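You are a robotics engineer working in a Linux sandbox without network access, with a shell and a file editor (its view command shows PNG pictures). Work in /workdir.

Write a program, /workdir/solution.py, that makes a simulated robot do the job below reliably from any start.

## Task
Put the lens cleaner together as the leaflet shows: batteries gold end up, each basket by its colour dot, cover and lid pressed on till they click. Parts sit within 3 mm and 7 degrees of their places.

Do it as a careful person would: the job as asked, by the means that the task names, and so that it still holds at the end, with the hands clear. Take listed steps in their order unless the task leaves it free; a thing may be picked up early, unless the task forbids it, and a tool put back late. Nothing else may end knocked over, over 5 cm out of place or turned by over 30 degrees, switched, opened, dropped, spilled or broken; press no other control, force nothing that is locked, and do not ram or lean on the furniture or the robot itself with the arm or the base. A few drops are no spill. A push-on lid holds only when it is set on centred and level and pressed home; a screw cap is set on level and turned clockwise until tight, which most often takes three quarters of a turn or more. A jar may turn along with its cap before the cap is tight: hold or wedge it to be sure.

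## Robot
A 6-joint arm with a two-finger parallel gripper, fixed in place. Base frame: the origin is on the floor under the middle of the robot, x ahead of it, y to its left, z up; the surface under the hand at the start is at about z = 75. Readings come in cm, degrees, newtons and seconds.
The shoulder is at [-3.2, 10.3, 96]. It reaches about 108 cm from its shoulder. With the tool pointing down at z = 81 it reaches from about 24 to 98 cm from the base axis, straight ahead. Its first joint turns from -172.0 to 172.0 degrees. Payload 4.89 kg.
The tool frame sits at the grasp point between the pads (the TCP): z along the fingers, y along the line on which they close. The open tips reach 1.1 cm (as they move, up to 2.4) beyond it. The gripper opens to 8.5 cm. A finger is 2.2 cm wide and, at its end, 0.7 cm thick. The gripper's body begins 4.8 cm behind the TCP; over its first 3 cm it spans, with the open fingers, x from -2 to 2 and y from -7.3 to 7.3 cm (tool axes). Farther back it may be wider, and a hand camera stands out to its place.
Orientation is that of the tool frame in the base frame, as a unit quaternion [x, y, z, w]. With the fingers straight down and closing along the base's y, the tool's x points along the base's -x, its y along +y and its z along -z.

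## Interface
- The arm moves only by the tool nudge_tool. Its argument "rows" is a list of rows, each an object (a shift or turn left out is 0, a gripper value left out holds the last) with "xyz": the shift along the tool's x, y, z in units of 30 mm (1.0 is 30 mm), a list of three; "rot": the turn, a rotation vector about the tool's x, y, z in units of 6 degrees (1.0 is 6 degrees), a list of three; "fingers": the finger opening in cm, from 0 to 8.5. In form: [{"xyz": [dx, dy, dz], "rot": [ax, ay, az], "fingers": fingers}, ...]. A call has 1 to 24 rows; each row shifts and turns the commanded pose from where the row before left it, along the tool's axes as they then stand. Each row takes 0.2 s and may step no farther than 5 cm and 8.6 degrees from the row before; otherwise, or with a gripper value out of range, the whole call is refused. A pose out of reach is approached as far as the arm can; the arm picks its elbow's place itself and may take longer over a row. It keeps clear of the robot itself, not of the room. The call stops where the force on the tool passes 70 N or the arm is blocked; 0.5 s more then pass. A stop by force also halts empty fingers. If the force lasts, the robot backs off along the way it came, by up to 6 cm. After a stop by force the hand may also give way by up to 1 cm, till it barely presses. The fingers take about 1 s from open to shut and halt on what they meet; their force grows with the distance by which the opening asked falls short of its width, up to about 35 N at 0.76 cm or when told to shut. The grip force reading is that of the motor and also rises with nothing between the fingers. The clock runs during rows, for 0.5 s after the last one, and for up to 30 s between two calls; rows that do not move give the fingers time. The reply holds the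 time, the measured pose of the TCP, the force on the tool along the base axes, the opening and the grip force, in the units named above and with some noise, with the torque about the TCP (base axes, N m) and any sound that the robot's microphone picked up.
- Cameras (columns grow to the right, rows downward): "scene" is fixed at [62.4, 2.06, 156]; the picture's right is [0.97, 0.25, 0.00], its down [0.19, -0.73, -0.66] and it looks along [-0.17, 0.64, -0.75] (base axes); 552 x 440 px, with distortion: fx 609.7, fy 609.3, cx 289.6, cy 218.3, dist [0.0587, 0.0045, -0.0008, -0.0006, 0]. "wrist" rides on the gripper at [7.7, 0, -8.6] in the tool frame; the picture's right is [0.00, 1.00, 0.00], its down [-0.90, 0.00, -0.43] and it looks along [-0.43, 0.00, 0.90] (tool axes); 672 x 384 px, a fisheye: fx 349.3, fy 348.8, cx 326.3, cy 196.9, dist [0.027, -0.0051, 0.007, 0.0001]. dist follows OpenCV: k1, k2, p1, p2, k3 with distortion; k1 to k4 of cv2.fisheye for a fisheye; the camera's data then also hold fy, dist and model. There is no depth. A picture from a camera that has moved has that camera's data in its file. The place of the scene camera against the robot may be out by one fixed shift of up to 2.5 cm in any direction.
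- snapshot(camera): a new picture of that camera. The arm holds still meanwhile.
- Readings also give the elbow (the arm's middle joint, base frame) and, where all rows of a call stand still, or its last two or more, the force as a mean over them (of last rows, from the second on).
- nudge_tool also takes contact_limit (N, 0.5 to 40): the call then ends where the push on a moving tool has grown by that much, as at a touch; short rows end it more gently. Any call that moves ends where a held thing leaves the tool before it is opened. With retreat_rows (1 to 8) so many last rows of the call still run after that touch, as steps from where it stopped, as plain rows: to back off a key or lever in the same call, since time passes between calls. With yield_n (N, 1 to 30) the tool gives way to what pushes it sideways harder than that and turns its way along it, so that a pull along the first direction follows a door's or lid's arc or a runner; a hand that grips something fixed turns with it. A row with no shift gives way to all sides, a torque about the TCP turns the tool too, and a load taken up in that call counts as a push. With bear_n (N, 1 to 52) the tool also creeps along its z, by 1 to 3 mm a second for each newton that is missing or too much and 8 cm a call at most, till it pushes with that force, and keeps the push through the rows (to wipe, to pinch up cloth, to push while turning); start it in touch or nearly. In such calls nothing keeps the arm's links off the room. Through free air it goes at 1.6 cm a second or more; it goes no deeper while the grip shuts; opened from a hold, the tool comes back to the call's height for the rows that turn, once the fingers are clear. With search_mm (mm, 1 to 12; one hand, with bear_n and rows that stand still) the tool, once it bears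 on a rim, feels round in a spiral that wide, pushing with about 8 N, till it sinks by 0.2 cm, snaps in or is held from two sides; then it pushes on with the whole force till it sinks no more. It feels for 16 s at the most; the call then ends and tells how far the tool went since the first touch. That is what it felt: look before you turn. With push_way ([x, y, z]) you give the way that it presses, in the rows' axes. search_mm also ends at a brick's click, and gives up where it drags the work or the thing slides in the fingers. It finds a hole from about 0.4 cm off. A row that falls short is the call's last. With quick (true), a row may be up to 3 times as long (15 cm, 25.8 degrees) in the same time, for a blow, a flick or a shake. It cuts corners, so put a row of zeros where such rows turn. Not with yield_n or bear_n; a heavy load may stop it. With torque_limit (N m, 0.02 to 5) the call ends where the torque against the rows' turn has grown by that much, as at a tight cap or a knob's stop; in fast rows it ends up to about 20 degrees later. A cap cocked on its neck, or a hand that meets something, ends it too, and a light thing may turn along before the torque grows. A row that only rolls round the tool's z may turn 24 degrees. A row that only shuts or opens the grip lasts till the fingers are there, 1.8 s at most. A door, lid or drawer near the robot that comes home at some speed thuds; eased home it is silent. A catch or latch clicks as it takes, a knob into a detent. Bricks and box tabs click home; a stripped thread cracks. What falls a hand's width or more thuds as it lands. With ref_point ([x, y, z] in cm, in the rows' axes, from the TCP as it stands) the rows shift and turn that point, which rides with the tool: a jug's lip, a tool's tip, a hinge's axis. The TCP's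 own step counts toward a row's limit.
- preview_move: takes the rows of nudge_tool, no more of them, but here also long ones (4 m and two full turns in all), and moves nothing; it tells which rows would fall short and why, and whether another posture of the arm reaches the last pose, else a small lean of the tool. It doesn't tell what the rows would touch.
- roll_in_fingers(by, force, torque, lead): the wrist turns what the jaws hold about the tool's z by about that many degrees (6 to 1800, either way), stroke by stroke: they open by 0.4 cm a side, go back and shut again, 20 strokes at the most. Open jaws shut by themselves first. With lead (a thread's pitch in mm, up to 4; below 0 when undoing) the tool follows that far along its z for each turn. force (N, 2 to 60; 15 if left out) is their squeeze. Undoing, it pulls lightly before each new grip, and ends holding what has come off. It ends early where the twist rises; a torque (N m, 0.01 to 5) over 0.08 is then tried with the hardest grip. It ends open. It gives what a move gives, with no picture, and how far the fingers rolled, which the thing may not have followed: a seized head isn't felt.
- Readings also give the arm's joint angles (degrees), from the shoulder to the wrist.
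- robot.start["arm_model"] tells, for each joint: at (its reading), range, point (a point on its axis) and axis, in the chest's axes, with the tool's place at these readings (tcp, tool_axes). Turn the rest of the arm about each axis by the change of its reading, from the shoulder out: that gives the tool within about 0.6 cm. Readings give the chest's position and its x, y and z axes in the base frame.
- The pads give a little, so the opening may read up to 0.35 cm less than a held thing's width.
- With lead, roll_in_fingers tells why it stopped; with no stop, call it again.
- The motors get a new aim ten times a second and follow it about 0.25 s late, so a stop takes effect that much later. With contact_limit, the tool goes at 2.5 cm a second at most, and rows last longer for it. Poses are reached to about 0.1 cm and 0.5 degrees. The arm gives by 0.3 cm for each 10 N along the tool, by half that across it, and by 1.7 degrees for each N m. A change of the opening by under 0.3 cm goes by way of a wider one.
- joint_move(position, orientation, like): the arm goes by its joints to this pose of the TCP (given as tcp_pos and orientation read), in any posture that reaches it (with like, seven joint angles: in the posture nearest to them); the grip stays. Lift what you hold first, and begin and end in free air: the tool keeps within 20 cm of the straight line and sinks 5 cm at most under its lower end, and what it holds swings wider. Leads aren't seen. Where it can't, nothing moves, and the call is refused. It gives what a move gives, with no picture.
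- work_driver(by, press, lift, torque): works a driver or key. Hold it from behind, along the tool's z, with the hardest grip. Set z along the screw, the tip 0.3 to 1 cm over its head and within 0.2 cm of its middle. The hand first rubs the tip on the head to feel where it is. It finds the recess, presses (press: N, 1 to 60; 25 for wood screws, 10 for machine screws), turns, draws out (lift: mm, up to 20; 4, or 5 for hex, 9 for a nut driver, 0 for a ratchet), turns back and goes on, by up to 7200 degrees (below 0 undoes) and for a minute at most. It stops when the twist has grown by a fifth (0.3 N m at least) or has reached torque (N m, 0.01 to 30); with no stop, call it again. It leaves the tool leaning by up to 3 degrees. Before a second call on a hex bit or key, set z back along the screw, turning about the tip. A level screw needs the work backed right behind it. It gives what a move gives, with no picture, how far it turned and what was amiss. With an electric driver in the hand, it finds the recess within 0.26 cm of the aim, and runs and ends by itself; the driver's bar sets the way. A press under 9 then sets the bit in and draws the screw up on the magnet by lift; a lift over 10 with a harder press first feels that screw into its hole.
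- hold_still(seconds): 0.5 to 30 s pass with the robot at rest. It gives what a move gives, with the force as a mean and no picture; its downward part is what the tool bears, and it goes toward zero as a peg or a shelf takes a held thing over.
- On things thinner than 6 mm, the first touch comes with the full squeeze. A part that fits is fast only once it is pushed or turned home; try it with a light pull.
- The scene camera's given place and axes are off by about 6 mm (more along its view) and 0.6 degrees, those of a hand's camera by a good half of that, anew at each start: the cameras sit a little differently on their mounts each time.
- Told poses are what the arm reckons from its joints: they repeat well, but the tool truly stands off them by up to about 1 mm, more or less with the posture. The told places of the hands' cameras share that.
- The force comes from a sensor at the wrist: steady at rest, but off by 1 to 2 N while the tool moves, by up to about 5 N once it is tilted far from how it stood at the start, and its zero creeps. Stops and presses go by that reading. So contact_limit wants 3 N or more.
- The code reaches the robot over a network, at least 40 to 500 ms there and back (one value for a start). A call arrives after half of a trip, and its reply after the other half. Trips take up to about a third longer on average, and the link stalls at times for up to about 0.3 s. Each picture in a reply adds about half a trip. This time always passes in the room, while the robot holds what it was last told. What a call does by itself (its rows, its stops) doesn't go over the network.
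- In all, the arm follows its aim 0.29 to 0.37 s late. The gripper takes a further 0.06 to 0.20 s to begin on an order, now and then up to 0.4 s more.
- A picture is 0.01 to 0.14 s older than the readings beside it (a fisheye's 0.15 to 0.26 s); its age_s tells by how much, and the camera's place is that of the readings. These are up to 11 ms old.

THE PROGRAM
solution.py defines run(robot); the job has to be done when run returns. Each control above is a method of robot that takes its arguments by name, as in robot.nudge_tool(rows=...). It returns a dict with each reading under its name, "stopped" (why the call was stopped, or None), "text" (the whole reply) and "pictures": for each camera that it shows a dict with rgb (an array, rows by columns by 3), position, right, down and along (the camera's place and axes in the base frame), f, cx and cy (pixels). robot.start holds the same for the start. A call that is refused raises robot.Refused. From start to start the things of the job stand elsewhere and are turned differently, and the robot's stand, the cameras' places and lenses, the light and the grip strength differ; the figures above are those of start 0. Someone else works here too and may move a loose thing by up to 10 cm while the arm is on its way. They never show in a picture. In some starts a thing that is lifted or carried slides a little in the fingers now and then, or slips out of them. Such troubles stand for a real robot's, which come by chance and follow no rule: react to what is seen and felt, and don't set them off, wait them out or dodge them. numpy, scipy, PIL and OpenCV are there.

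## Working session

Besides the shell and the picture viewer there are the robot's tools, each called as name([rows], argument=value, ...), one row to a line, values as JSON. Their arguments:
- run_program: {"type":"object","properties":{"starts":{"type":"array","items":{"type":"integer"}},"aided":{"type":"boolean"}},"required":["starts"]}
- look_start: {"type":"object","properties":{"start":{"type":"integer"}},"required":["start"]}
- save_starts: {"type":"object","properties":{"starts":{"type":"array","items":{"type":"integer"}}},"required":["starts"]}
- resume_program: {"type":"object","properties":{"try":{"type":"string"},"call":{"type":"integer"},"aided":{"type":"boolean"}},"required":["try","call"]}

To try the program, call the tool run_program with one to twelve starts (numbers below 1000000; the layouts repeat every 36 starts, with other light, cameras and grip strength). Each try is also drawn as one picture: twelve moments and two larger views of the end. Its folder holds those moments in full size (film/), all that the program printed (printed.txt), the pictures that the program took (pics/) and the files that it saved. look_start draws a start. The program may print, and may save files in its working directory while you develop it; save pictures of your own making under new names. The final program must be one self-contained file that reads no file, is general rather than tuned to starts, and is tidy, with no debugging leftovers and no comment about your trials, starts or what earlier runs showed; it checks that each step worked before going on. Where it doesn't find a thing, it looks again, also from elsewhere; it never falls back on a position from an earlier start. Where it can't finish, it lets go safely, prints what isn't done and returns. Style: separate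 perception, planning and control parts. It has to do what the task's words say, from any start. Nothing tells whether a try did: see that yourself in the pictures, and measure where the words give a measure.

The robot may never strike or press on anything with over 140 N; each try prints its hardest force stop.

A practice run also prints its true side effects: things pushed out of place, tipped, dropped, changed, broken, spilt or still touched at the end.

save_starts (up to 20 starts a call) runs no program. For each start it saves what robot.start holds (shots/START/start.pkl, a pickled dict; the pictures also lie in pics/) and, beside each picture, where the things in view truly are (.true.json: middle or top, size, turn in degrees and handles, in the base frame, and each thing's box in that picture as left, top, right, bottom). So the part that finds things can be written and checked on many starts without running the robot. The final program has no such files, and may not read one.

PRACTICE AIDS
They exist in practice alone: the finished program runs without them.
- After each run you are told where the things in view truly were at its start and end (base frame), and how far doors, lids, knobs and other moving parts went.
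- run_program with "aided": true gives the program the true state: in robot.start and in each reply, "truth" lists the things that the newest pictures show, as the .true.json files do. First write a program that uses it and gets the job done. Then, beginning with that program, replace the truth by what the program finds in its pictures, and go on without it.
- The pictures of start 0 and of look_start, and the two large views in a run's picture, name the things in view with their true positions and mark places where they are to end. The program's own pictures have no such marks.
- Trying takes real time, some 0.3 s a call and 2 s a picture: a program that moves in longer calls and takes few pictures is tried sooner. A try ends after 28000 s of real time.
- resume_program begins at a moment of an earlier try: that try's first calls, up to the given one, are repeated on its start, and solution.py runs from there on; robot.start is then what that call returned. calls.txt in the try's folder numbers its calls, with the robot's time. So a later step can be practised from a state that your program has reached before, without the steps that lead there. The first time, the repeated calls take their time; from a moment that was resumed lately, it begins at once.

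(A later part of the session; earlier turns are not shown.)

```bash
cd /workdir && wc -l src/*.py && cat src/22_find.py
```

```text
  136 src/00_geometry.py
  194 src/10_shapes.py
  154 src/20_views.py
  222 src/21_fit.py
  184 src/22_find.py
   76 src/23_ground.py
  182 src/24_scene.py
   82 src/30_body.py
  330 src/31_plan.py
   75 src/40_arm.py
  283 src/41_task.py
 1918 total
# =============================================================================
# Perception: finding things
# =============================================================================

LOOSE = (2.0, 2.0, 0.7, 15, 15, 30)       # how far a first guess may be off: x, y, z and three turns
LEVEL = (2.0, 2.0, 0.3, 0.3, 0.3, 30)     # the same for what stands flat on the table


def work_centre(view):
    """A rough middle of the coloured parts in the fixed camera's picture, or None."""
    places = []
    for colour in ("red", "blue", "green", "mint", "teal"):
        count, labels, stats, middles = cv2.connectedComponentsWithStats(view.mask(colour).astype(np.uint8))
        for label in range(1, count):
            ray = view.camera[:3, :3] @ np.r_[(middles[label] - view.centre) / view.focal, 1]
            depth = (TABLE_Z + 2 - view.eye[2]) / min(ray[2], -1e-3)
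            place, area = view.eye + depth * ray, stats[label, cv2.CC_STAT_AREA] * (depth / view.focal[0]) ** 2
            if (8 if colour in ("mint", "teal") else 1.2) < area < 60 and norm(place[:2]) < 110:
                gap = ndimage.distance_transform_edt(labels != label)
                printed = np.median(view.hsv[2][(gap > 3) & (gap < 11)]) > 1.45
                if not printed:
                    places.append(place[:2])
    return np.median(places, axis=0) if len(places) >= 2 else None


class Votes:
    """A lattice over the table that tells where all pictures agree on a colour."""
    STEP, MOST_CLOUDS = 0.5, 10

    def __init__(self, views, centre, radius):
        across = np.arange(-radius, radius, self.STEP)
        self.points = np.stack(np.meshgrid(centre[0] + across, centre[1] + across,
                                           TABLE_Z + np.arange(0.7, 7.5, 0.7), indexing="ij"), axis=-1)
        self.views, self.centre, self.pixels, self.shown = views, centre, [], []
        for view in views:
            pixels = view.project(self.points)
            self.shown.append(view.inside(pixels) & ~lookup(view.silhouette(view.hand, 0.15), pixels))
            self.pixels.append(lookup(np.arange(view.hsv[0].size, dtype=np.int32).reshape(view.hsv[0].shape), pixels))
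        self.witnesses = np.sum(self.shown, axis=0)

    def clouds(self, shape, known, quorum, smallest):
        """Clusters of lattice points with the shape's colour that no known thing explains, best first."""
        agreeing = sum(shown & view.mask(shape.colour).ravel()[pixels]
                       for view, pixels, shown in zip(self.views, self.pixels, self.shown))
        filled = (agreeing >= 2) & (agreeing >= quorum * self.witnesses)
        if shape in BOARDS:
            filled[:, :, 1:] = False
        for thing in known:
            if thing.shape not in BOARDS or shape in BOARDS:
                filled[filled] = thing.distance(self.points[filled]) > (1.2 if thing.shape.colour == shape.colour else 0.3)
        weights = filled * np.square(agreeing / (self.witnesses + 0.5))
        size, ground = norm(shape.body.half), self.points[:, :, 0, :2]
        blur = 0.45 * size / self.STEP
        for _ in range(self.MOST_CLOUDS):
            mass = weights.sum(axis=2).clip(max=2.5)
            density = ndimage.gaussian_filter(mass, blur) - ndimage.gaussian_filter(mass, 2 * blur)
            near = norm(ground - ground[np.unravel_index(density.argmax(), density.shape)]) < size + 0.5
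            cloud = self.points[near][weights[near] > 0]
            if len(cloud) < smallest:
                return
            weights[near] = 0
            yield cloud


def guesses(shape, cloud, known):
    """Poses of a shape, on the table or on the housing, that could account for a cloud of its colour."""
    floors = {round(solid.top) for thing in known for solid in thing.shape.solids
              if thing.shape.name == HOUSING.name and solid.distance(apply(inverse(thing.pose), cloud)).min() < 1}
    layers = {floor: cloud[np.abs(cloud[:, 2] - TABLE_Z - floor - 1.3) < 1.4] for floor in [0.4, *floors]}
    return [guess for floor, layer in layers.items() if len(layer) >= 3 for guess in guesses_on(floor, shape, layer)]


def guesses_on(floor, shape, cloud):
    """Resting poses of a shape at a cloud, on something this high over the table."""
    middle = cloud.mean(axis=0)
    lengthwise = heading(np.linalg.eigh(np.cov(cloud[:, :2].T))[1][:, 1])
    if shape.name == HOUSING.name:
        return [pose(turn(Z * (lengthwise + by)), [*middle[:2], TABLE_Z]) for by in (0, 180, 25, 205, -25, 155)]
    if shape in BOARDS:
        return [pose(turn(Z * (lengthwise + by)), [*middle[:2], TABLE_Z + 0.4]) for by in (90, 270, 65, 295, 115, 245)]
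    if shape.is_round:
        bearings = (0, 180) if shape.band else (0, 45, 90, 135)
        rotations = [np.eye(3)] + [turn(Z * (lengthwise + by)) @ turn(Y * 90) for by in bearings]
    else:
        rotations = []
        for face in (np.eye(3), turn(X * 90), turn(Y * 90)):
            extent = np.abs(face) @ shape.body.half
            rotations += [turn(Z * (lengthwise + 90 * (extent[1] > extent[0]) + by)) @ face for by in (0, -35, 35)]
    poses = []
    for rotation in rotations:
        centre = middle + (0.7 * rotation[:, 2] if shape.band else 0)
        poses.append(pose(rotation, [*centre[:2], TABLE_Z + floor + np.abs(rotation[2]) @ shape.body.half]))
    return poses


def variations(thing):
    """Poses a little to each side of a fit that may have caught only some of the edges."""
    steps = list(np.diag([*np.minimum(0.35 * thing.shape.body.half, 1.6), 20, 20, 15]))
    steps = steps if thing.shape in PARTS else steps[:2] + steps[5:]
    flat = squared(thing)
    grounded = [shifted(flat.pose, (TABLE_Z + height - flat.hull[:, 2].min()) * Z) for height in (0, 0.8)]
    return grounded + [thing.pose @ stepped(np.eye(4), sign * step) for step in steps for sign in (-1, 1)]


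def right_way_round(views, thing, screens):
    """The thing, or the same thing turned end for end if the pictures clearly favour that."""
    flipped = Thing(thing.shape, thing.pose @ pose(turn(X * 180)))
    lead = evidence(views, thing, screens).weight - evidence(views, flipped, screens).weight
    if thing.shape in BASKETS.values():
        lead += 30 * slot_contrast(views, thing, screens)
    return thing if lead > -5 else flipped


def nearest_upright(thing):
    """In the thing's frame, the way that would point up if it lay flat."""
    up = thing.pose[2, :3]
    return up * ([1, 1, 0] if thing.shape.is_round and abs(up[2]) < 0.7 else np.eye(3)[np.abs(up).argmax()])


def tilt(thing):
    return angle(nearest_upright(thing), thing.pose[2, :3])


def squared(thing):
    """The thing turned so that it lies flat."""
    return Thing(thing.shape, thing.pose @ pose(turn_onto(nearest_upright(thing), thing.pose[2, :3])))


def rests(thing, known):
    """Whether a pose is one in which a thing could lie on the table, a board or a known thing."""
    height = thing.hull[:, 2].min() - TABLE_Z
    gap = min((other.distance(thing.hull).min() for other in known), default=np.inf)
    sunk = height < -1.3 or gap < -0.8 and thing.shape in (COVER, TANK, LID)
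    return not sunk and (height < 1.4 or gap < 0.5)


def identify(votes, shape, poses, known):
    """The best fit of a shape from these first guesses, with the credit that it deserves from 0 to 1."""
    middle = poses[0][:3, 3]
    views = [view for view in votes.views if view.inside(view.project(middle), 0 if shape in BOARDS else 8)]
    views = sorted(views, key=lambda view: norm(view.eye - middle) + 50 * view.hidden(middle[None], view.hand)[0])[:4]
    if len(views) < 2:
        return None, 0.0
    screens = boxes_of([thing for thing in known if thing.shape not in BOARDS and norm(thing.position - middle) < 18])
    slack = LOOSE if shape in PARTS else LEVEL

    def score(thing):
        return evidence(views, thing, screens).score * rests(thing, known)

    def best_of(starts):
        rough = sorted((fit(views, Thing(shape, start), screens, slack, COARSE[:3]) for start in starts), key=score)
        fine = [fit(views, thing, screens, slack, NEAR) for thing in rough[-2:]]
        return max((right_way_round(views, thing, screens) if shape in PARTS else thing for thing in fine), key=score)

    best, to_beat = best_of(poses), 0.35
    while to_beat < score(best) < 0.72:
        best, to_beat = max(best, best_of(variations(best)), key=score), score(best) + 0.03
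    astray = max(0.0, norm(best.position[:2] - votes.centre) - 35) * (0.03 if tilt(best) > 8 else 0.01)
    return best, evidence(views, best, screens).credit * rests(best, known) * (1 - astray)


def find(votes, shapes, known, likely):
    """The things of these shapes that the pictures show beside the known ones; likely places are tried first."""
    found = []
    for shape in shapes:
        best, best_credit = None, 0.33 if shape.name == HOUSING.name else 0.56   # a part may lie on the housing
        former = [[thing.pose] for thing in likely if thing.shape.name == shape.name]
        fresh = (guesses(shape, cloud, known) for quorum, smallest in ((0.66, 5), (0.4, 3))
                 for cloud in votes.clouds(shape, known + found, quorum, smallest))
        for poses in itertools.chain(former, filter(None, fresh)):
            thing, credit = identify(votes, shape, poses, known + found)
            if credit > best_credit and not any(overlap(thing, other) for other in found):
                best, best_credit = thing, credit
            if best_credit > 0.75:
                break
        found += [best] * bool(best)
    return found


def overlap(first, second):
    """Whether two finds are one thing, found twice."""
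    return first.shape.colour == second.shape.colour and first.distance(second.position) < 0.3
```

```bash
cd /workdir && cat src/24_scene.py && cat dev/t22.py && cat dev/sub.py && cat dev/build.sh
```

```text
# =============================================================================
# Perception: keeping track of the scene
# =============================================================================

RESTING = (0.5, 0.5, 0.01, 0.15, 0.15, 5)   # how far a known thing may seem to have moved in one picture


def support(points, boards):
    """The height of the table, or of a board, under each point."""
    heights = np.full(points.shape[:-1], TABLE_Z)
    for board in boards:
        body = board.shape.body
        inside = (np.abs(apply(inverse(board.pose), points)) < body.half - 0.3)[..., :2].all(axis=-1)
        heights[inside] += body.top - body.bottom
    return heights


def settled(thing, boards):
    """The thing set square, and down on what is under it, where it is so to within what pictures can tell."""
    on_a_step = np.ptp(support(thing.hull, boards)) > 0
    if tilt(thing) < (4.5 if on_a_step else 6.5):
        thing = squared(thing)
    gap = (thing.hull[:, 2] - support(thing.hull, boards)).min() - thing.shape.feet
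    return thing.moved(pose(position=-gap * Z * (gap < 0.6)))


def slack_along(axes, shifts, turns):
    """A prior's spread, given along three axes."""
    return np.kron(np.eye(2), axes) * np.r_[shifts, turns]


def gripped(view, part, screens):
    """A part that the fingers have just shut on, in the tool frame."""
    closing = view.tool[:3, 1]
    facing = part.pose[:3, np.abs(closing @ part.pose[:3, :3]).argmax()]
    centred = Thing(part.shape, pose(turn_onto(facing * np.sign(facing @ closing), closing) @ part.pose[:3, :3],
                                     part.position - ((part.position - view.tool[:3, 3]) @ closing) * closing))
    level = unit(np.cross(closing, Z))
    slack = slack_along(np.column_stack([level, closing, np.cross(level, closing)]), (0.2, 0.1, 0.005), (0.2, 0.2, 1))
    fitted = fit([view], centred, screens, slack, NEAR)
    trace("gripped", view, [fitted], np.kron(np.eye(2), view.tool[:3, :3].T) @ step_between(centred.pose, fitted.pose), evidence([view], fitted, screens))
    proof = evidence([view], fitted, screens)
    return (fitted if proof.score > 0.5 and proof.samples > 20 else centred).moved(inverse(view.tool))


def still_held(view, held):
    """The held part as it now sits in the fingers: as before, sunk, or turned. None if it is not seen there."""
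    before, closing = held.moved(view.tool), view.tool[:3, 1]
    firm = np.diag([0.003] * 3 + [0.05] * 3)
    sinking = np.r_[0.5 * Z, 0, 0, 0]
    pivoting = 15 * np.r_[np.radians(np.cross(closing, before.position - apply(view.tool, 1.5 * Z))), closing]
    options = [fit([view], before, [], firm, FINE),
               fit([view], before, [], np.column_stack([3 * firm, sinking]), COARSE),
               fit([view], before, [], np.column_stack([6 * firm, sinking, pivoting]), COARSE)]
    scores = np.array([evidence([view], option, []).score for option in options])
    best = (scores - (0, 0.06, 0.11)).argmax()
    trace("held%d" % best, view, [options[best]], step_between(held.pose, inverse(view.tool) @ options[best].pose), scores)
    return options[best].moved(inverse(view.tool)) if scores[best] > 0.4 else None


class Scene:
    """What is known of the things on the table and in the hand."""

    def __init__(self):
        self.mount = Mount()
        self.centre = None    # the rough middle of the work
        self.housing, self.ground = None, None
        self.filled = []      # seats that have their part, which then counts as a piece of the housing
        self.unpressed = []   # those of them whose part may not be home yet
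        self.jammed = set()   # seats whose part would not go home and has to come off again
        self.loose, self.boards = [], []
        self.last_seen = []   # the things as they stood before the latest survey
        self.held = None      # the part in the fingers, in the tool frame

    @property
    def things(self):
        return [self.housing] * bool(self.housing) + self.loose + self.boards

    @property
    def next_seats(self):
        """The empty seats of the first step that is not done."""
        return next(filter(None, ([seat for seat in step if seat not in self.filled] for step in STEPS)), [])

    @property
    def missing(self):
        """The shapes of the parts whose place is not known."""
        shapes = list(PARTS)
        for known in self.filled + self.loose + [self.held] * bool(self.held):
            shapes.remove(known.shape)
        return shapes

    @property
    def all_found(self):
        return bool(self.housing) and not self.missing and len(self.boards) == len(BOARDS)

    def screens(self, but=None):
        return boxes_of([thing for thing in self.things if thing is not but and thing.shape not in BOARDS])

    def seat_pose(self, seat):
        return self.housing.pose @ pose(position=seat.place)

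    def set_filled(self, seats):
        self.filled = seats
        self.housing.shape = housing_with(seats)

    def fill(self, seat):
        self.jammed.discard(seat)
        self.set_filled(self.filled + [seat])

    def vacate(self, seat):
        self.set_filled([other for other in self.filled if other is not seat])

    def survey(self, views):
        """Finds everything anew in pictures from several places."""
        first = self.ground is None
        if first:
            seek_fingers(self.mount, views)
            calibrate(self.mount, views, [])
        votes, self.last_seen = Votes(views, self.centre, 50), self.things if self.housing else self.last_seen
        found = find(votes, [housing_with(self.filled)], [], self.last_seen)
        self.housing, self.loose = next(iter(found), None), []
        if not found:
            return
        if first:
            calibrate(self.mount, views, found)
        self.seek_on_seats(views, 0.62)
        likely = self.last_seen + [Thing(seat.shape, self.seat_pose(seat)) for seat in self.next_seats]
        self.loose = find(votes, sorted(self.missing, key=lambda shape: -shape.body.half_x), found, likely)
        self.boards = find(votes, BOARDS[::-1], found + self.loose, self.last_seen)
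        if first:
            calibrate(self.mount, views, found + self.loose)
        self.boards = [settled(board, []) for board in self.boards]
        for thing in found + self.loose:
            refitted = fit(views, settled(thing, self.boards), self.screens(but=thing), (0.5, 0.5, 0.01, 2, 2, 5), NEAR)
            thing.pose = settled(refitted, self.boards).pose
        if len(self.boards) == len(BOARDS):
            self.centre = np.mean([board.position[:2] for board in self.boards], axis=0)
        self.ground = Ground(views, self.centre, self.things, self.ground)
        self.adopt_parts_on_seats()
        self.seek_on_seats(views, 0.45)

    def adopt(self, seat):
        """Counts a part that turns out to stand in its seat as fitted, but yet to be pressed."""
        self.fill(seat)
        self.unpressed.append(seat)

    def seek_on_seats(self, views, enough):
        """Adopts the round parts that stand in their seats, where too little of them shows for a search."""
        for seat in self.next_seats:
            if seat.shape.is_round and seat.shape in self.missing and self.shows_seated(views, seat, enough):
                self.adopt(seat)

    def adopt_parts_on_seats(self):
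        for seat, part in itertools.product(self.next_seats, list(self.loose)):
            off = inverse(self.seat_pose(seat)) @ part.pose
            in_place = norm(off[:2, 3]) < 0.2 and abs(off[2, 3]) < 0.4 and angle(off[:3, 2], Z) < 7
            if part.shape is seat.shape and in_place and seat not in self.jammed:
                self.loose.remove(part)
                self.adopt(seat)

    def confirm(self, view, thing):
        """Refines a known thing's pose from one picture; False if it is no longer there."""
        screens = self.screens(but=thing) + boxes_of([self.held.moved(view.tool)] if self.held else [])
        fitted = fit([view], thing, screens, RESTING, COARSE)
        if thing.shape in (COVER, LID):   # their open side shows only from near by
            fitted = right_way_round([view], fitted, screens)
        proof = evidence([view], fitted, screens)
        trace("confirm", view, [fitted], step_between(thing.pose, fitted.pose), proof)
        if proof.score > 0.5:
            thing.pose = fitted.pose
        return proof.score > 0.5

    def shows_seated(self, views, seat, enough=0.4):
        """Whether pictures show a part on its seat."""
        screens = boxes_of([Thing(housing_with([other for other in self.filled if other is not seat]), self.housing.pose)])
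        expected = Thing(seat.shape, self.seat_pose(seat))
        fitted = fit(views, expected, screens, (0.008, 0.008, 0.03, 0.5, 0.5, 1), COARSE)
        off = step_between(expected.pose, fitted.pose)
        trace("seated" if len(views) == 1 else "seat?", views[0], [fitted], off, evidence(views, fitted, screens))
        return evidence(views, fitted, screens).score > enough and norm(off[:3]) < 0.3 and norm(off[3:]) < 6


exec(open('/workdir/dev/lib.py').read())
import collections
def rough(view,t,end,screens):
    b=t.shape.body;g=np.array([(x,y,0) for x in np.linspace(-1,1,11) for y in np.linspace(-1,1,11) if not b.is_round or x*x+y*y<=1.01])
    p=apply(t.pose,g*(b.half-.32)+end*b.half[2]*Z);px=view.project(p)
    facing=end*t.pose[:3,2]@unit(view.eye-p.mean(0));ok=view.inside(px)&~view.hidden(p,view.hand+screens,.3)
    if facing<.3 or ok.mean()<.8: return None
    s=np.log(interpolate(view.hsv[2],px[None,ok])[0].clip(0)+.1);x,y=g[ok,:2].T;A=np.c_[x,y,x*x,x*y,y*y,x*0+1]
    return (s-A@np.linalg.lstsq(A,s,rcond=None)[0]).std()
R=collections.defaultdict(list)
for d in [f[5:] for p in sys.argv[1:] for f in sorted(glob.glob('runs/'+p))]:
    for i,W,T,c in surveys(d):
        TT=sum([w.truth for w in W],[])
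        for t in T:
            if t.shape not in PARTS or t.shape in (BATTERY,): continue
            r=err(t,TT)
            if not r or norm(r[0])>.5 or 15<abs(r[1])<165: continue
            sign=1 if abs(r[1])<90 else -1;sc=boxes_of([u for u in T if u is not t and u.shape not in BOARDS])
            for end in (1,-1):
                x=[q for q in (rough(v,t,end,sc) for v in W) if q is not None]
                if x: R[t.shape.colour,'open' if end*sign==t.shape.hollows[0][1] else 'shut'].append((round(float(np.median(x)),3),d[2:3]+d[9:]+':%d'%i,len(x)))
for k in sorted(R): print(k,len(R[k]),np.median([a[0] for a in R[k]]),sorted(R[k])[:5] if k[1]=='open' else sorted(R[k])[-5:])
def sub(p,*pairs):
    p='/workdir/src/'+p+'.py';s=open(p).read()
    for a,b in zip(pairs[::2],pairs[1::2]):
        if isinstance(a,tuple):
            i=s.index(a[0]);j=s.index(a[1],i) if a[1] else len(s);s=s[:i]+b+s[j:]
        else:
            assert s.count(a)==1,(p,a,s.count(a));s=s.replace(a,b)
    open(p,'w').write(s)
#!/bin/bash
# build.sh [final]
cd /workdir
if [ "$1" = final ]; then cat src/*.py | grep -v '^ *trace(' > solution.py; else cat src/*.py dev/tail.py $1 > solution.py; fi
python -c "import solution" && wc -l solution.py; rm -rf __pycache__
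```

```bash
cd /workdir && cat src/00_geometry.py src/10_shapes.py src/20_views.py
```

```text
"""Puts the lens cleaner together: batteries, cover, tank, baskets, lid.

Lengths are in cm and angles in degrees; a pose is a 4 x 4 matrix.
The file has five parts: geometry, shapes, perception, planning and control.
"""
import itertools
from contextlib import suppress
from dataclasses import dataclass, field, replace
from functools import cached_property, lru_cache, partial

import cv2
import numpy as np
from scipy import ndimage
from scipy.spatial.transform import Rotation

# =============================================================================
# Geometry
# =============================================================================

X, Y, Z = np.eye(3)


def pose(rotation=np.eye(3), position=(0, 0, 0)):
    result = np.eye(4)
    result[:3, :3], result[:3, 3] = rotation, position
    return result


def inverse(frame):
    return pose(frame[:3, :3].T, -frame[:3, :3].T @ frame[:3, 3])


def apply(frame, points):
    return np.asarray(points) @ frame[:3, :3].T + frame[:3, 3]


def shifted(frame, by):
    return pose(frame[:3, :3], frame[:3, 3] + by)


def turn(vector):
    """Rotation matrix of a rotation vector."""
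    return Rotation.from_rotvec(vector, degrees=True).as_matrix()


def turn_vector(rotation):
    return Rotation.from_matrix(rotation).as_rotvec(degrees=True)


def stepped(frame, step):
    """The pose shifted by step[:3] and turned about its own origin by step[3:]."""
    return pose(turn(step[3:]) @ frame[:3, :3], frame[:3, 3] + step[:3])


def step_between(start, end):
    return np.r_[end[:3, 3] - start[:3, 3], turn_vector(end[:3, :3] @ start[:3, :3].T)]


def norm(vectors):
    return np.sqrt(np.einsum("...i,...i", vectors, vectors))


def unit(vectors):
    return vectors / (norm(vectors)[..., None] + 1e-12)


def angle(first, second):
    return np.degrees(np.arccos(np.clip(unit(first) @ unit(second), -1, 1)))


def turn_onto(source, target):
    """The smallest rotation that takes one direction onto another."""
    return turn(unit(np.cross(source, target)) * angle(source, target))


def heading(vector):
    return np.degrees(np.arctan2(vector[1], vector[0]))


def wrapped(degrees):
    return (degrees + 180) % 360 - 180


@dataclass(frozen=True)
class Prism:
    """An upright prism over a rounded rectangle; a cylinder where radius = half_x = half_y."""
    half_x: float
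    half_y: float
    radius: float
    bottom: float
    top: float
    x: float = 0.0
    y: float = 0.0

    @cached_property
    def middle(self):
        return np.array([self.x, self.y, (self.bottom + self.top) / 2])

    @cached_property
    def half(self):
        return np.array([self.half_x, self.half_y, (self.top - self.bottom) / 2])

    @property
    def is_round(self):
        return self.half_x == self.half_y == self.radius

    def ring(self, height, spacing):
        """Points round the prism at one height, and their outward normals."""
        def spread(length):
            count = max(1, round(length / spacing)) if length > 1e-6 else 0
            return (np.arange(count) + 0.5) / max(count, 1)

        corners = np.array([[1, 1, 0], [-1, 1, 0], [-1, -1, 0], [1, -1, 0]]) * (self.half - self.radius)
        core, bearings = [], []
        for quarter, (corner, following) in enumerate(zip(corners, np.roll(corners, -1, axis=0))):
            for share in spread(self.radius * np.pi / 2):
                core.append(corner)
                bearings.append((quarter + share) * np.pi / 2)
            for share in spread(norm(following - corner)):
                core.append(corner + share * (following - corner))
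                bearings.append((quarter + 1) * np.pi / 2)
        normals = np.outer(np.cos(bearings), X) + np.outer(np.sin(bearings), Y)
        return np.array(core) + self.radius * normals + [self.x, self.y, height], normals

    def distance(self, points):
        """Signed distance of points from the surface."""
        out = np.abs(points - self.middle) - self.half
        a, b, up = out[..., 0] + self.radius, out[..., 1] + self.radius, out[..., 2]
        side = np.hypot(a.clip(0), b.clip(0)) + np.maximum(a, b).clip(max=0) - self.radius
        return np.hypot(side.clip(0), up.clip(0)) + np.maximum(side, up).clip(max=0)


def cylinder(radius, bottom, top, x=0.0, y=0.0):
    return Prism(radius, radius, radius, bottom, top, x, y)


# =============================================================================
# Shapes of the kit and of the hand
# =============================================================================

TABLE_Z = 75.0


@dataclass(eq=False)
class Shape:
    """A rigid thing, with its z axis up as it stands in the finished cleaner."""
    name: str
    colour: str
    solids: list
    hollows: list = field(default_factory=list)   # (prism, +1 if open upward or -1 if downward)
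    dots: list = field(default_factory=list)      # (prism, colour), painted on the top
    band: tuple = None                            # (height where it begins, colour), round the side
    spacing: float = 0.3                          # between samples of its edges
    feet: float = 0.0                             # how far its body stands off the ground

    @property
    def body(self):
        return self.solids[0]

    @property
    def is_round(self):
        return self.body.is_round

    def distance(self, points):
        """Signed distance of points from the shape; only a wide hollow that is open upward counts as free."""
        distances = [solid.distance(points) for solid in self.solids]
        for hollow, way in self.hollows:
            if way > 0 and not hollow.is_round:
                distances[0] = np.maximum(distances[0], -replace(hollow, top=hollow.top + 5).distance(points))
        return np.min(distances, axis=0)

    @cached_property
    def edges(self):
        """Samples of the sharp edges: place, tangent, both faces' normals, side height, hollow, raised, wall."""
        rings = []

        def add(prism, height, cap, outer=False, hollow=-1, wall=np.inf):
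            points, normals = prism.ring(height, min(self.spacing, prism.half_x * 0.6))
            first = np.tile(cap * Z, (len(points), 1)) if cap else normals
            rings.append(np.column_stack([
                points, np.cross(Z, normals), first, normals if outer else first,
                np.tile([outer * 2 * prism.half[2], hollow, prism in self.solids[1:], wall], (len(points), 1))]))

        for solid in self.solids:
            add(solid, solid.top, 1, outer=True)
            add(solid, solid.bottom, -1, outer=True)
        for index, (hollow, way) in enumerate(self.hollows):
            floor, mouth = (hollow.bottom, hollow.top)[::way]
            if hollow.is_round:   # too deep and dark for its floor to show
                add(hollow, mouth, way)
            else:
                add(hollow, mouth, way, wall=(self.body.half - np.abs(hollow.middle) - hollow.half)[:2].min())
                add(hollow, floor, way, hollow=index)
        for dot, _ in self.dots:
            add(dot, dot.top, 1)
        if self.band:
            add(self.body, self.band[0], 0)
        return np.vstack(rings)

    @cached_property
    def contours(self):
        return [solid.ring(0.0, 0.1)[0] for solid in self.solids]

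    @cached_property
    def paint(self):
        """Samples of the surface: places, normals and the colour that each should show."""
        body = self.body
        heights = body.middle[2] + body.half[2] * np.array([-0.75, -0.4, 0.0, 0.55, 0.75])
        patches = [body.ring(height, 2.5 * self.spacing) for height in heights]
        for (height, way), scale in itertools.product([(body.top, 1), (body.bottom, -1)], [0.85, 0.65, 0.3]):
            points = body.ring(height, 2.5 * self.spacing / scale)[0] * [scale, scale, 1]
            if not self.band:
                patches.append((points, np.tile(way * Z, (len(points), 1))))
        points, normals = map(np.vstack, zip(*patches))
        colours = np.full(len(points), self.colour, dtype=object)
        if self.band:
            colours[points[:, 2] > self.band[0]] = self.band[1]
        return points, normals, colours

    @cached_property
    def hull(self):
        """Points all over the outside of the body, for keeping it clear of other things."""
        heights = np.linspace(self.body.bottom, self.body.top, 4)
        return np.vstack([self.body.ring(height, 0.7)[0] for height in heights])


DECK_Z, POCKET_X, HOLDER_X, HOLE_Y, WELL_X = 2.8, -2.12, 3.77, 0.95, 1.5

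HOUSING = Shape(
    "housing", "white",
    [Prism(6.1, 3.5, 0.72, 0.22, DECK_Z), Prism(1.1, 2.05, 0.3, DECK_Z, 4.0, HOLDER_X)],
    hollows=[(Prism(3.25, 1.85, 0.0, 2.0, DECK_Z, POCKET_X), 1)]
    + [(cylinder(0.78, 0.6, 4.0, HOLDER_X, y), 1) for y in (-HOLE_Y, HOLE_Y)],
    dots=[(cylinder(0.4, DECK_Z, DECK_Z, POCKET_X - WELL_X, -2.7), "red"),
          (cylinder(0.4, DECK_Z, DECK_Z, POCKET_X + WELL_X, -2.7), "blue")],
    spacing=0.45, feet=0.22)
BATTERY = Shape("battery", "green", [cylinder(0.7, -2.5, 2.32)], band=(0.95, "gold"), spacing=0.22)
COVER = Shape("battery cover", "slate", [Prism(1.4, 2.35, 0.42, -1.575, 1.575)],
              hollows=[(Prism(1.17, 2.12, 0.2, -1.575, 1.375), -1)])
TANK = Shape("rinsing tank", "mint", [Prism(3.2, 1.8, 0.4, -1.2, 1.2)],
             hollows=[(cylinder(1.32, -0.9, 1.2, x), 1) for x in (-WELL_X, WELL_X)])
LID = Shape("tank lid", "teal", [Prism(3.45, 2.05, 0.42, -0.825, 0.825)],
            hollows=[(Prism(3.25, 1.85, 0.2, -0.825, 0.625), -1)])
BASKETS = {colour: Shape(colour + " basket", colour, [cylinder(1.24, -1.4, 1.4)],
                         hollows=[(cylinder(1.05, -1.2, 1.4), 1)], spacing=0.25)
           for colour in ("red", "blue")}
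SLOTS_Z = -0.7   # a basket's wall is slotted at this height and plain at the opposite one
BOARDS = [Shape("wide board", "wood", [Prism(7.0, 9.5, 0.0, -0.4, 0.4)], spacing=0.9),
          Shape("ringed board", "wood", [Prism(6.0, 9.5, 0.0, -0.4, 0.4)]
                + [cylinder(1.17, 0.4, 1.4, x, -5.0) for x in (-2.78, 2.78)],
                hollows=[(cylinder(0.77, 0.4, 1.4, x, -5.0), 1) for x in (-2.78, 2.78)], spacing=0.9)]


@dataclass(frozen=True, eq=False)
class Seat:
    """Where a part belongs, in the housing's frame."""
    shape: Shape
    place: tuple
    entry: float           # how far above its seat the part meets the first rim
    drop: float = 0.0      # how far above its seat it may be let go
    clicks: bool = False


BATTERY_SEATS = [Seat(BATTERY, (HOLDER_X, y, 3.1), entry=3.4, drop=1.8) for y in (-HOLE_Y, HOLE_Y)]
STEPS = [BATTERY_SEATS,   # in the leaflet's order; within a step the order is free
         [Seat(COVER, (HOLDER_X, 0, 4.375), entry=2.8, clicks=True)],
         [Seat(TANK, (POCKET_X, 0, 3.2), entry=0.8)],
         [Seat(BASKETS[colour], (dot.x, 0, 3.85), entry=1.95, drop=0.9) for dot, colour in HOUSING.dots],
         [Seat(LID, (POCKET_X, 0, 4.7), entry=1.4, clicks=True)]]
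PARTS = [seat.shape for step in STEPS for seat in step]


def housing_with(seats):
    """The housing's shape with what shows of the parts on these seats."""
    solids = list(HOUSING.solids)
    for seat in seats:
        (x, y, z), body = seat.place, seat.shape.body
        around = [solid.top for solid in solids if solid.half_x > body.half_x and abs(solid.x - x) < solid.half_x]
        solids.append(replace(body, x=x, y=y, bottom=max(z + body.bottom, *around), top=z + body.top))
    return replace(HOUSING, solids=solids)


FULL_OPENING = 8.5


def tip_reach(opening):
    """How far the finger tips stand beyond the TCP; the linkage swings them out as they close."""
    return np.sqrt(5.75 ** 2 - (3.7 - (FULL_OPENING - opening) / 2) ** 2) - 3.3


def finger_boxes(opening):
    """Pads, finger backs and linkages in the tool frame."""
    tip, inner = tip_reach(opening), opening / 2
    spans = [(1.1, inner, inner + 0.72, tip - 3.75, tip),
             (0.9, inner + 0.7, inner + 1.5, tip - 4.5, tip - 1.0),
             (1.45, inner + 0.1, inner + 3.4, tip - 5.6, tip - 3.75),
             (2.0, inner + 0.1, min(inner + 5.4, 7.3), -7.8, tip - 5.6)]
    return [Prism(half_x, (far - near) / 2, 0.0, back, front, 0.0, side * (near + far) / 2)
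            for half_x, near, far, back, front in spans for side in (-1, 1)]


def finger_strips(opening):
    """Edge samples (places, tangents) of the light strip on each finger, in the tool frame."""
    along, across = np.linspace(-3.45, -0.6, 12), np.linspace(0.27, 0.55, 5)
    samples = [(y, z, Z) for y in (0.16, 0.67) for z in along] + [(y, -3.695, Y) for y in across]
    samples += [(y, -0.3, Y) for y in across[::2]]
    points = [(1.1, side * (opening / 2 + y), tip_reach(opening) + z) for side in (-1, 1) for y, z, _ in samples]
    return np.array(points), np.array([tangent for _, _, tangent in samples] * 2)


@dataclass(eq=False)
class Thing:
    shape: Shape
    pose: np.ndarray

    @property
    def position(self):
        return self.pose[:3, 3]

    @property
    def hull(self):
        return apply(self.pose, self.shape.hull)

    def moved(self, frame):
        return Thing(self.shape, frame @ self.pose)

    def distance(self, points):
        return self.shape.distance(apply(inverse(self.pose), points))


# =============================================================================
# Perception: pictures
# =============================================================================

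# Ranges of hue, of saturation, and of brightness over the picture's median brightness.
# The first set of each colour surely shows it; the others may, in shade or in tinted light.
COLOURS = {
    "red": [((345, 375), (0.5, 1.0), (0.25, 9)), ((335, 380), (0.35, 1.0), (0.1, 9))],
    "blue": [((208, 245), (0.48, 1.0), (0.25, 9)), ((205, 255), (0.38, 1.0), (0.1, 9))],
    "green": [((90, 165), (0.4, 1.0), (0.2, 9)), ((80, 175), (0.28, 1.0), (0.1, 9))],
    "gold": [((28, 65), (0.35, 1.0), (0.4, 9)), ((28, 65), (0.3, 1.0), (0.4, 9))],
    "mint": [((140, 202), (0.2, 0.57), (0.4, 9)), ((100, 207), (0.1, 0.7), (0.2, 9))],
    "teal": [((155, 205), (0.52, 1.0), (0.3, 9)), ((130, 210), (0.25, 1.0), (0.1, 9))],
    "slate": [((200, 260), (0.12, 0.52), (0.3, 1.7)), ((75, 370), (0.0, 0.58), (0.1, 2.2)),
              ((10, 75), (0.0, 0.26), (0.1, 0.85))],
    "white": [((195, 270), (0.03, 0.36), (1.3, 9)), ((0, 360), (0.0, 0.38), (0.55, 9))],
    "wood": [((10, 170), (0.01, 0.42), (0.9, 2.3)), ((0, 360), (0.0, 0.45), (0.7, 9))],
}


def told_pose(picture):
    axes = np.column_stack([picture["right"], picture["down"], picture["along"]])
    return pose(Rotation.from_matrix(axes).as_matrix(), picture["position"])


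class Mount:
    """How the hand camera sits: its told place on the tool, and its true place against the told one."""

    def __init__(self):
        self.samples = []
        self.correction = np.eye(4)

    def tool_at(self, picture, measured_tool):
        """The tool's pose at the moment of a picture; the first pictures teach the camera's told place."""
        if len(self.samples) < 7:
            self.samples.append(inverse(measured_tool) @ told_pose(picture))
        first = self.samples[0]
        on_tool = stepped(first, np.mean([step_between(first, sample) for sample in self.samples], axis=0))
        return told_pose(picture) @ inverse(on_tool)


class View:
    """One picture with its camera, and for the hand camera the state of the hand."""

    def __init__(self, picture, mount=None, tool=None, opening=None, load=None):
        self.rgb = np.asarray(picture["rgb"], np.float32) / 255
        self.told = told_pose(picture)
        self.focal = np.array([picture["f"], picture.get("fy", picture["f"])])
        self.centre = np.array([picture["cx"], picture["cy"]])
        self.distortion = np.asarray(picture.get("dist", np.zeros(5)), float)
        self.fisheye = picture.get("model") == "fisheye"
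        self.mount, self.tool, self.opening, self.load = mount or Mount(), tool, opening, load
        self.masks = {}

    @property
    def camera(self):
        return self.told @ self.mount.correction

    @property
    def eye(self):
        return self.camera[:3, 3]

    def project(self, points):
        local = apply(inverse(self.camera), points)
        k = self.distortion
        if self.fisheye:
            off_axis = np.hypot(local[..., 0], local[..., 1]) + 1e-9
            theta = np.arctan2(off_axis, local[..., 2])
            t = theta * theta
            scale = theta * (1 + t * (k[0] + t * (k[1] + t * (k[2] + t * k[3])))) / off_axis
        else:
            depth = local[..., 2].clip(1e-3)
            t = (local[..., 0] ** 2 + local[..., 1] ** 2) / depth ** 2
            scale = (1 + t * (k[0] + t * k[1])) / depth
        return local[..., :2] * scale[..., None] * self.focal + self.centre

    def inside(self, pixels, border=2):
        height, width = self.rgb.shape[:2]
        u, v = pixels[..., 0], pixels[..., 1]
        return (u >= border) & (v >= border) & (u < width - 1 - border) & (v < height - 1 - border)

    @cached_property
    def light(self):
        """Values about proportional to the light, in which blur leaves an edge where it is."""
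        return cv2.GaussianBlur(self.rgb ** 1.8, (0, 0), 0.6)

    @cached_property
    def hsv(self):
        hue, saturation, value = cv2.split(cv2.cvtColor(cv2.GaussianBlur(self.rgb, (0, 0), 0.8), cv2.COLOR_RGB2HSV))
        return hue, saturation, value / max(np.median(value), 0.05)

    def mask(self, colour, sure=True):
        """The pixels that surely have a colour, or that may have it."""
        if (colour, sure) not in self.masks:
            hue, saturation, value = self.hsv
            self.masks[colour, sure] = np.any([
                ((hue - first) % 360 <= last - first) & (saturation >= palest) & (saturation <= richest)
                & (value >= darkest) & (value <= brightest)
                for (first, last), (palest, richest), (darkest, brightest) in COLOURS[colour][:1 if sure else None]
            ], axis=0)
        return self.masks[colour, sure]

    @cached_property
    def pale(self):
        """Pixels of light, colourless things, and the glints on clear ones."""
        _, saturation, value = self.hsv
        glints = cv2.morphologyEx(value, cv2.MORPH_TOPHAT, np.ones((9, 9)))
        return (saturation < 0.36) & ((value > 1.25) | (glints > 0.2))

    @cached_property
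    def hand(self):
        """The boxes of the fingers, and of a load that is to be overlooked, as (pose, prism)."""
        load = [self.load.moved(self.tool)] if self.load else []
        return [(self.tool, box) for box in finger_boxes(self.opening)] + boxes_of(load)

    def silhouette(self, boxes, margin):
        """The pixels that these (pose, prism) cover, each grown by a margin."""
        covered = np.zeros(self.rgb.shape[:2], np.uint8)
        lattice = np.array(list(itertools.product(np.linspace(-1, 1, 5), repeat=3)))
        for frame, box in boxes:
            pixels = self.project(apply(frame, box.middle + lattice * (box.half + margin)))
            cv2.fillConvexPoly(covered, cv2.convexHull(pixels.round().astype(np.int32)), 1)
        return covered > 0

    def hidden(self, points, boxes, margin=0.1):
        """Which points lie behind one of these (pose, prism)."""
        if not boxes:
            return np.zeros(len(points), bool)
        axes = np.array([frame[:3, :3] for frame, _ in boxes])
        middles = np.array([apply(frame, box.middle) for frame, box in boxes])
        halves = np.array([box.half + margin for _, box in boxes])[:, None]
        origins = (self.eye - middles)[:, None] @ axes
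        rays = (points - self.eye) @ axes + 1e-9
        near, far = (-halves - origins) / rays, (halves - origins) / rays
        enter, leave = np.minimum(near, far).max(axis=2), np.maximum(near, far).min(axis=2)
        return ((enter < leave) & (enter < 1) & (leave > 0)).any(axis=0)


def lookup(image, pixels):
    """Values of an image at the nearest pixels."""
    columns = np.rint(pixels[..., 0]).astype(int).clip(0, image.shape[1] - 1)
    rows = np.rint(pixels[..., 1]).astype(int).clip(0, image.shape[0] - 1)
    return image[rows, columns]


def interpolate(image, pixels):
    """Values of an image at a two-dimensional array of places between pixels."""
    return cv2.remap(image, pixels.astype(np.float32), None, cv2.INTER_CUBIC, borderMode=cv2.BORDER_REPLICATE)


def boxes_of(things):
    return [(thing.pose, solid) for thing in things for solid in thing.shape.solids]
```

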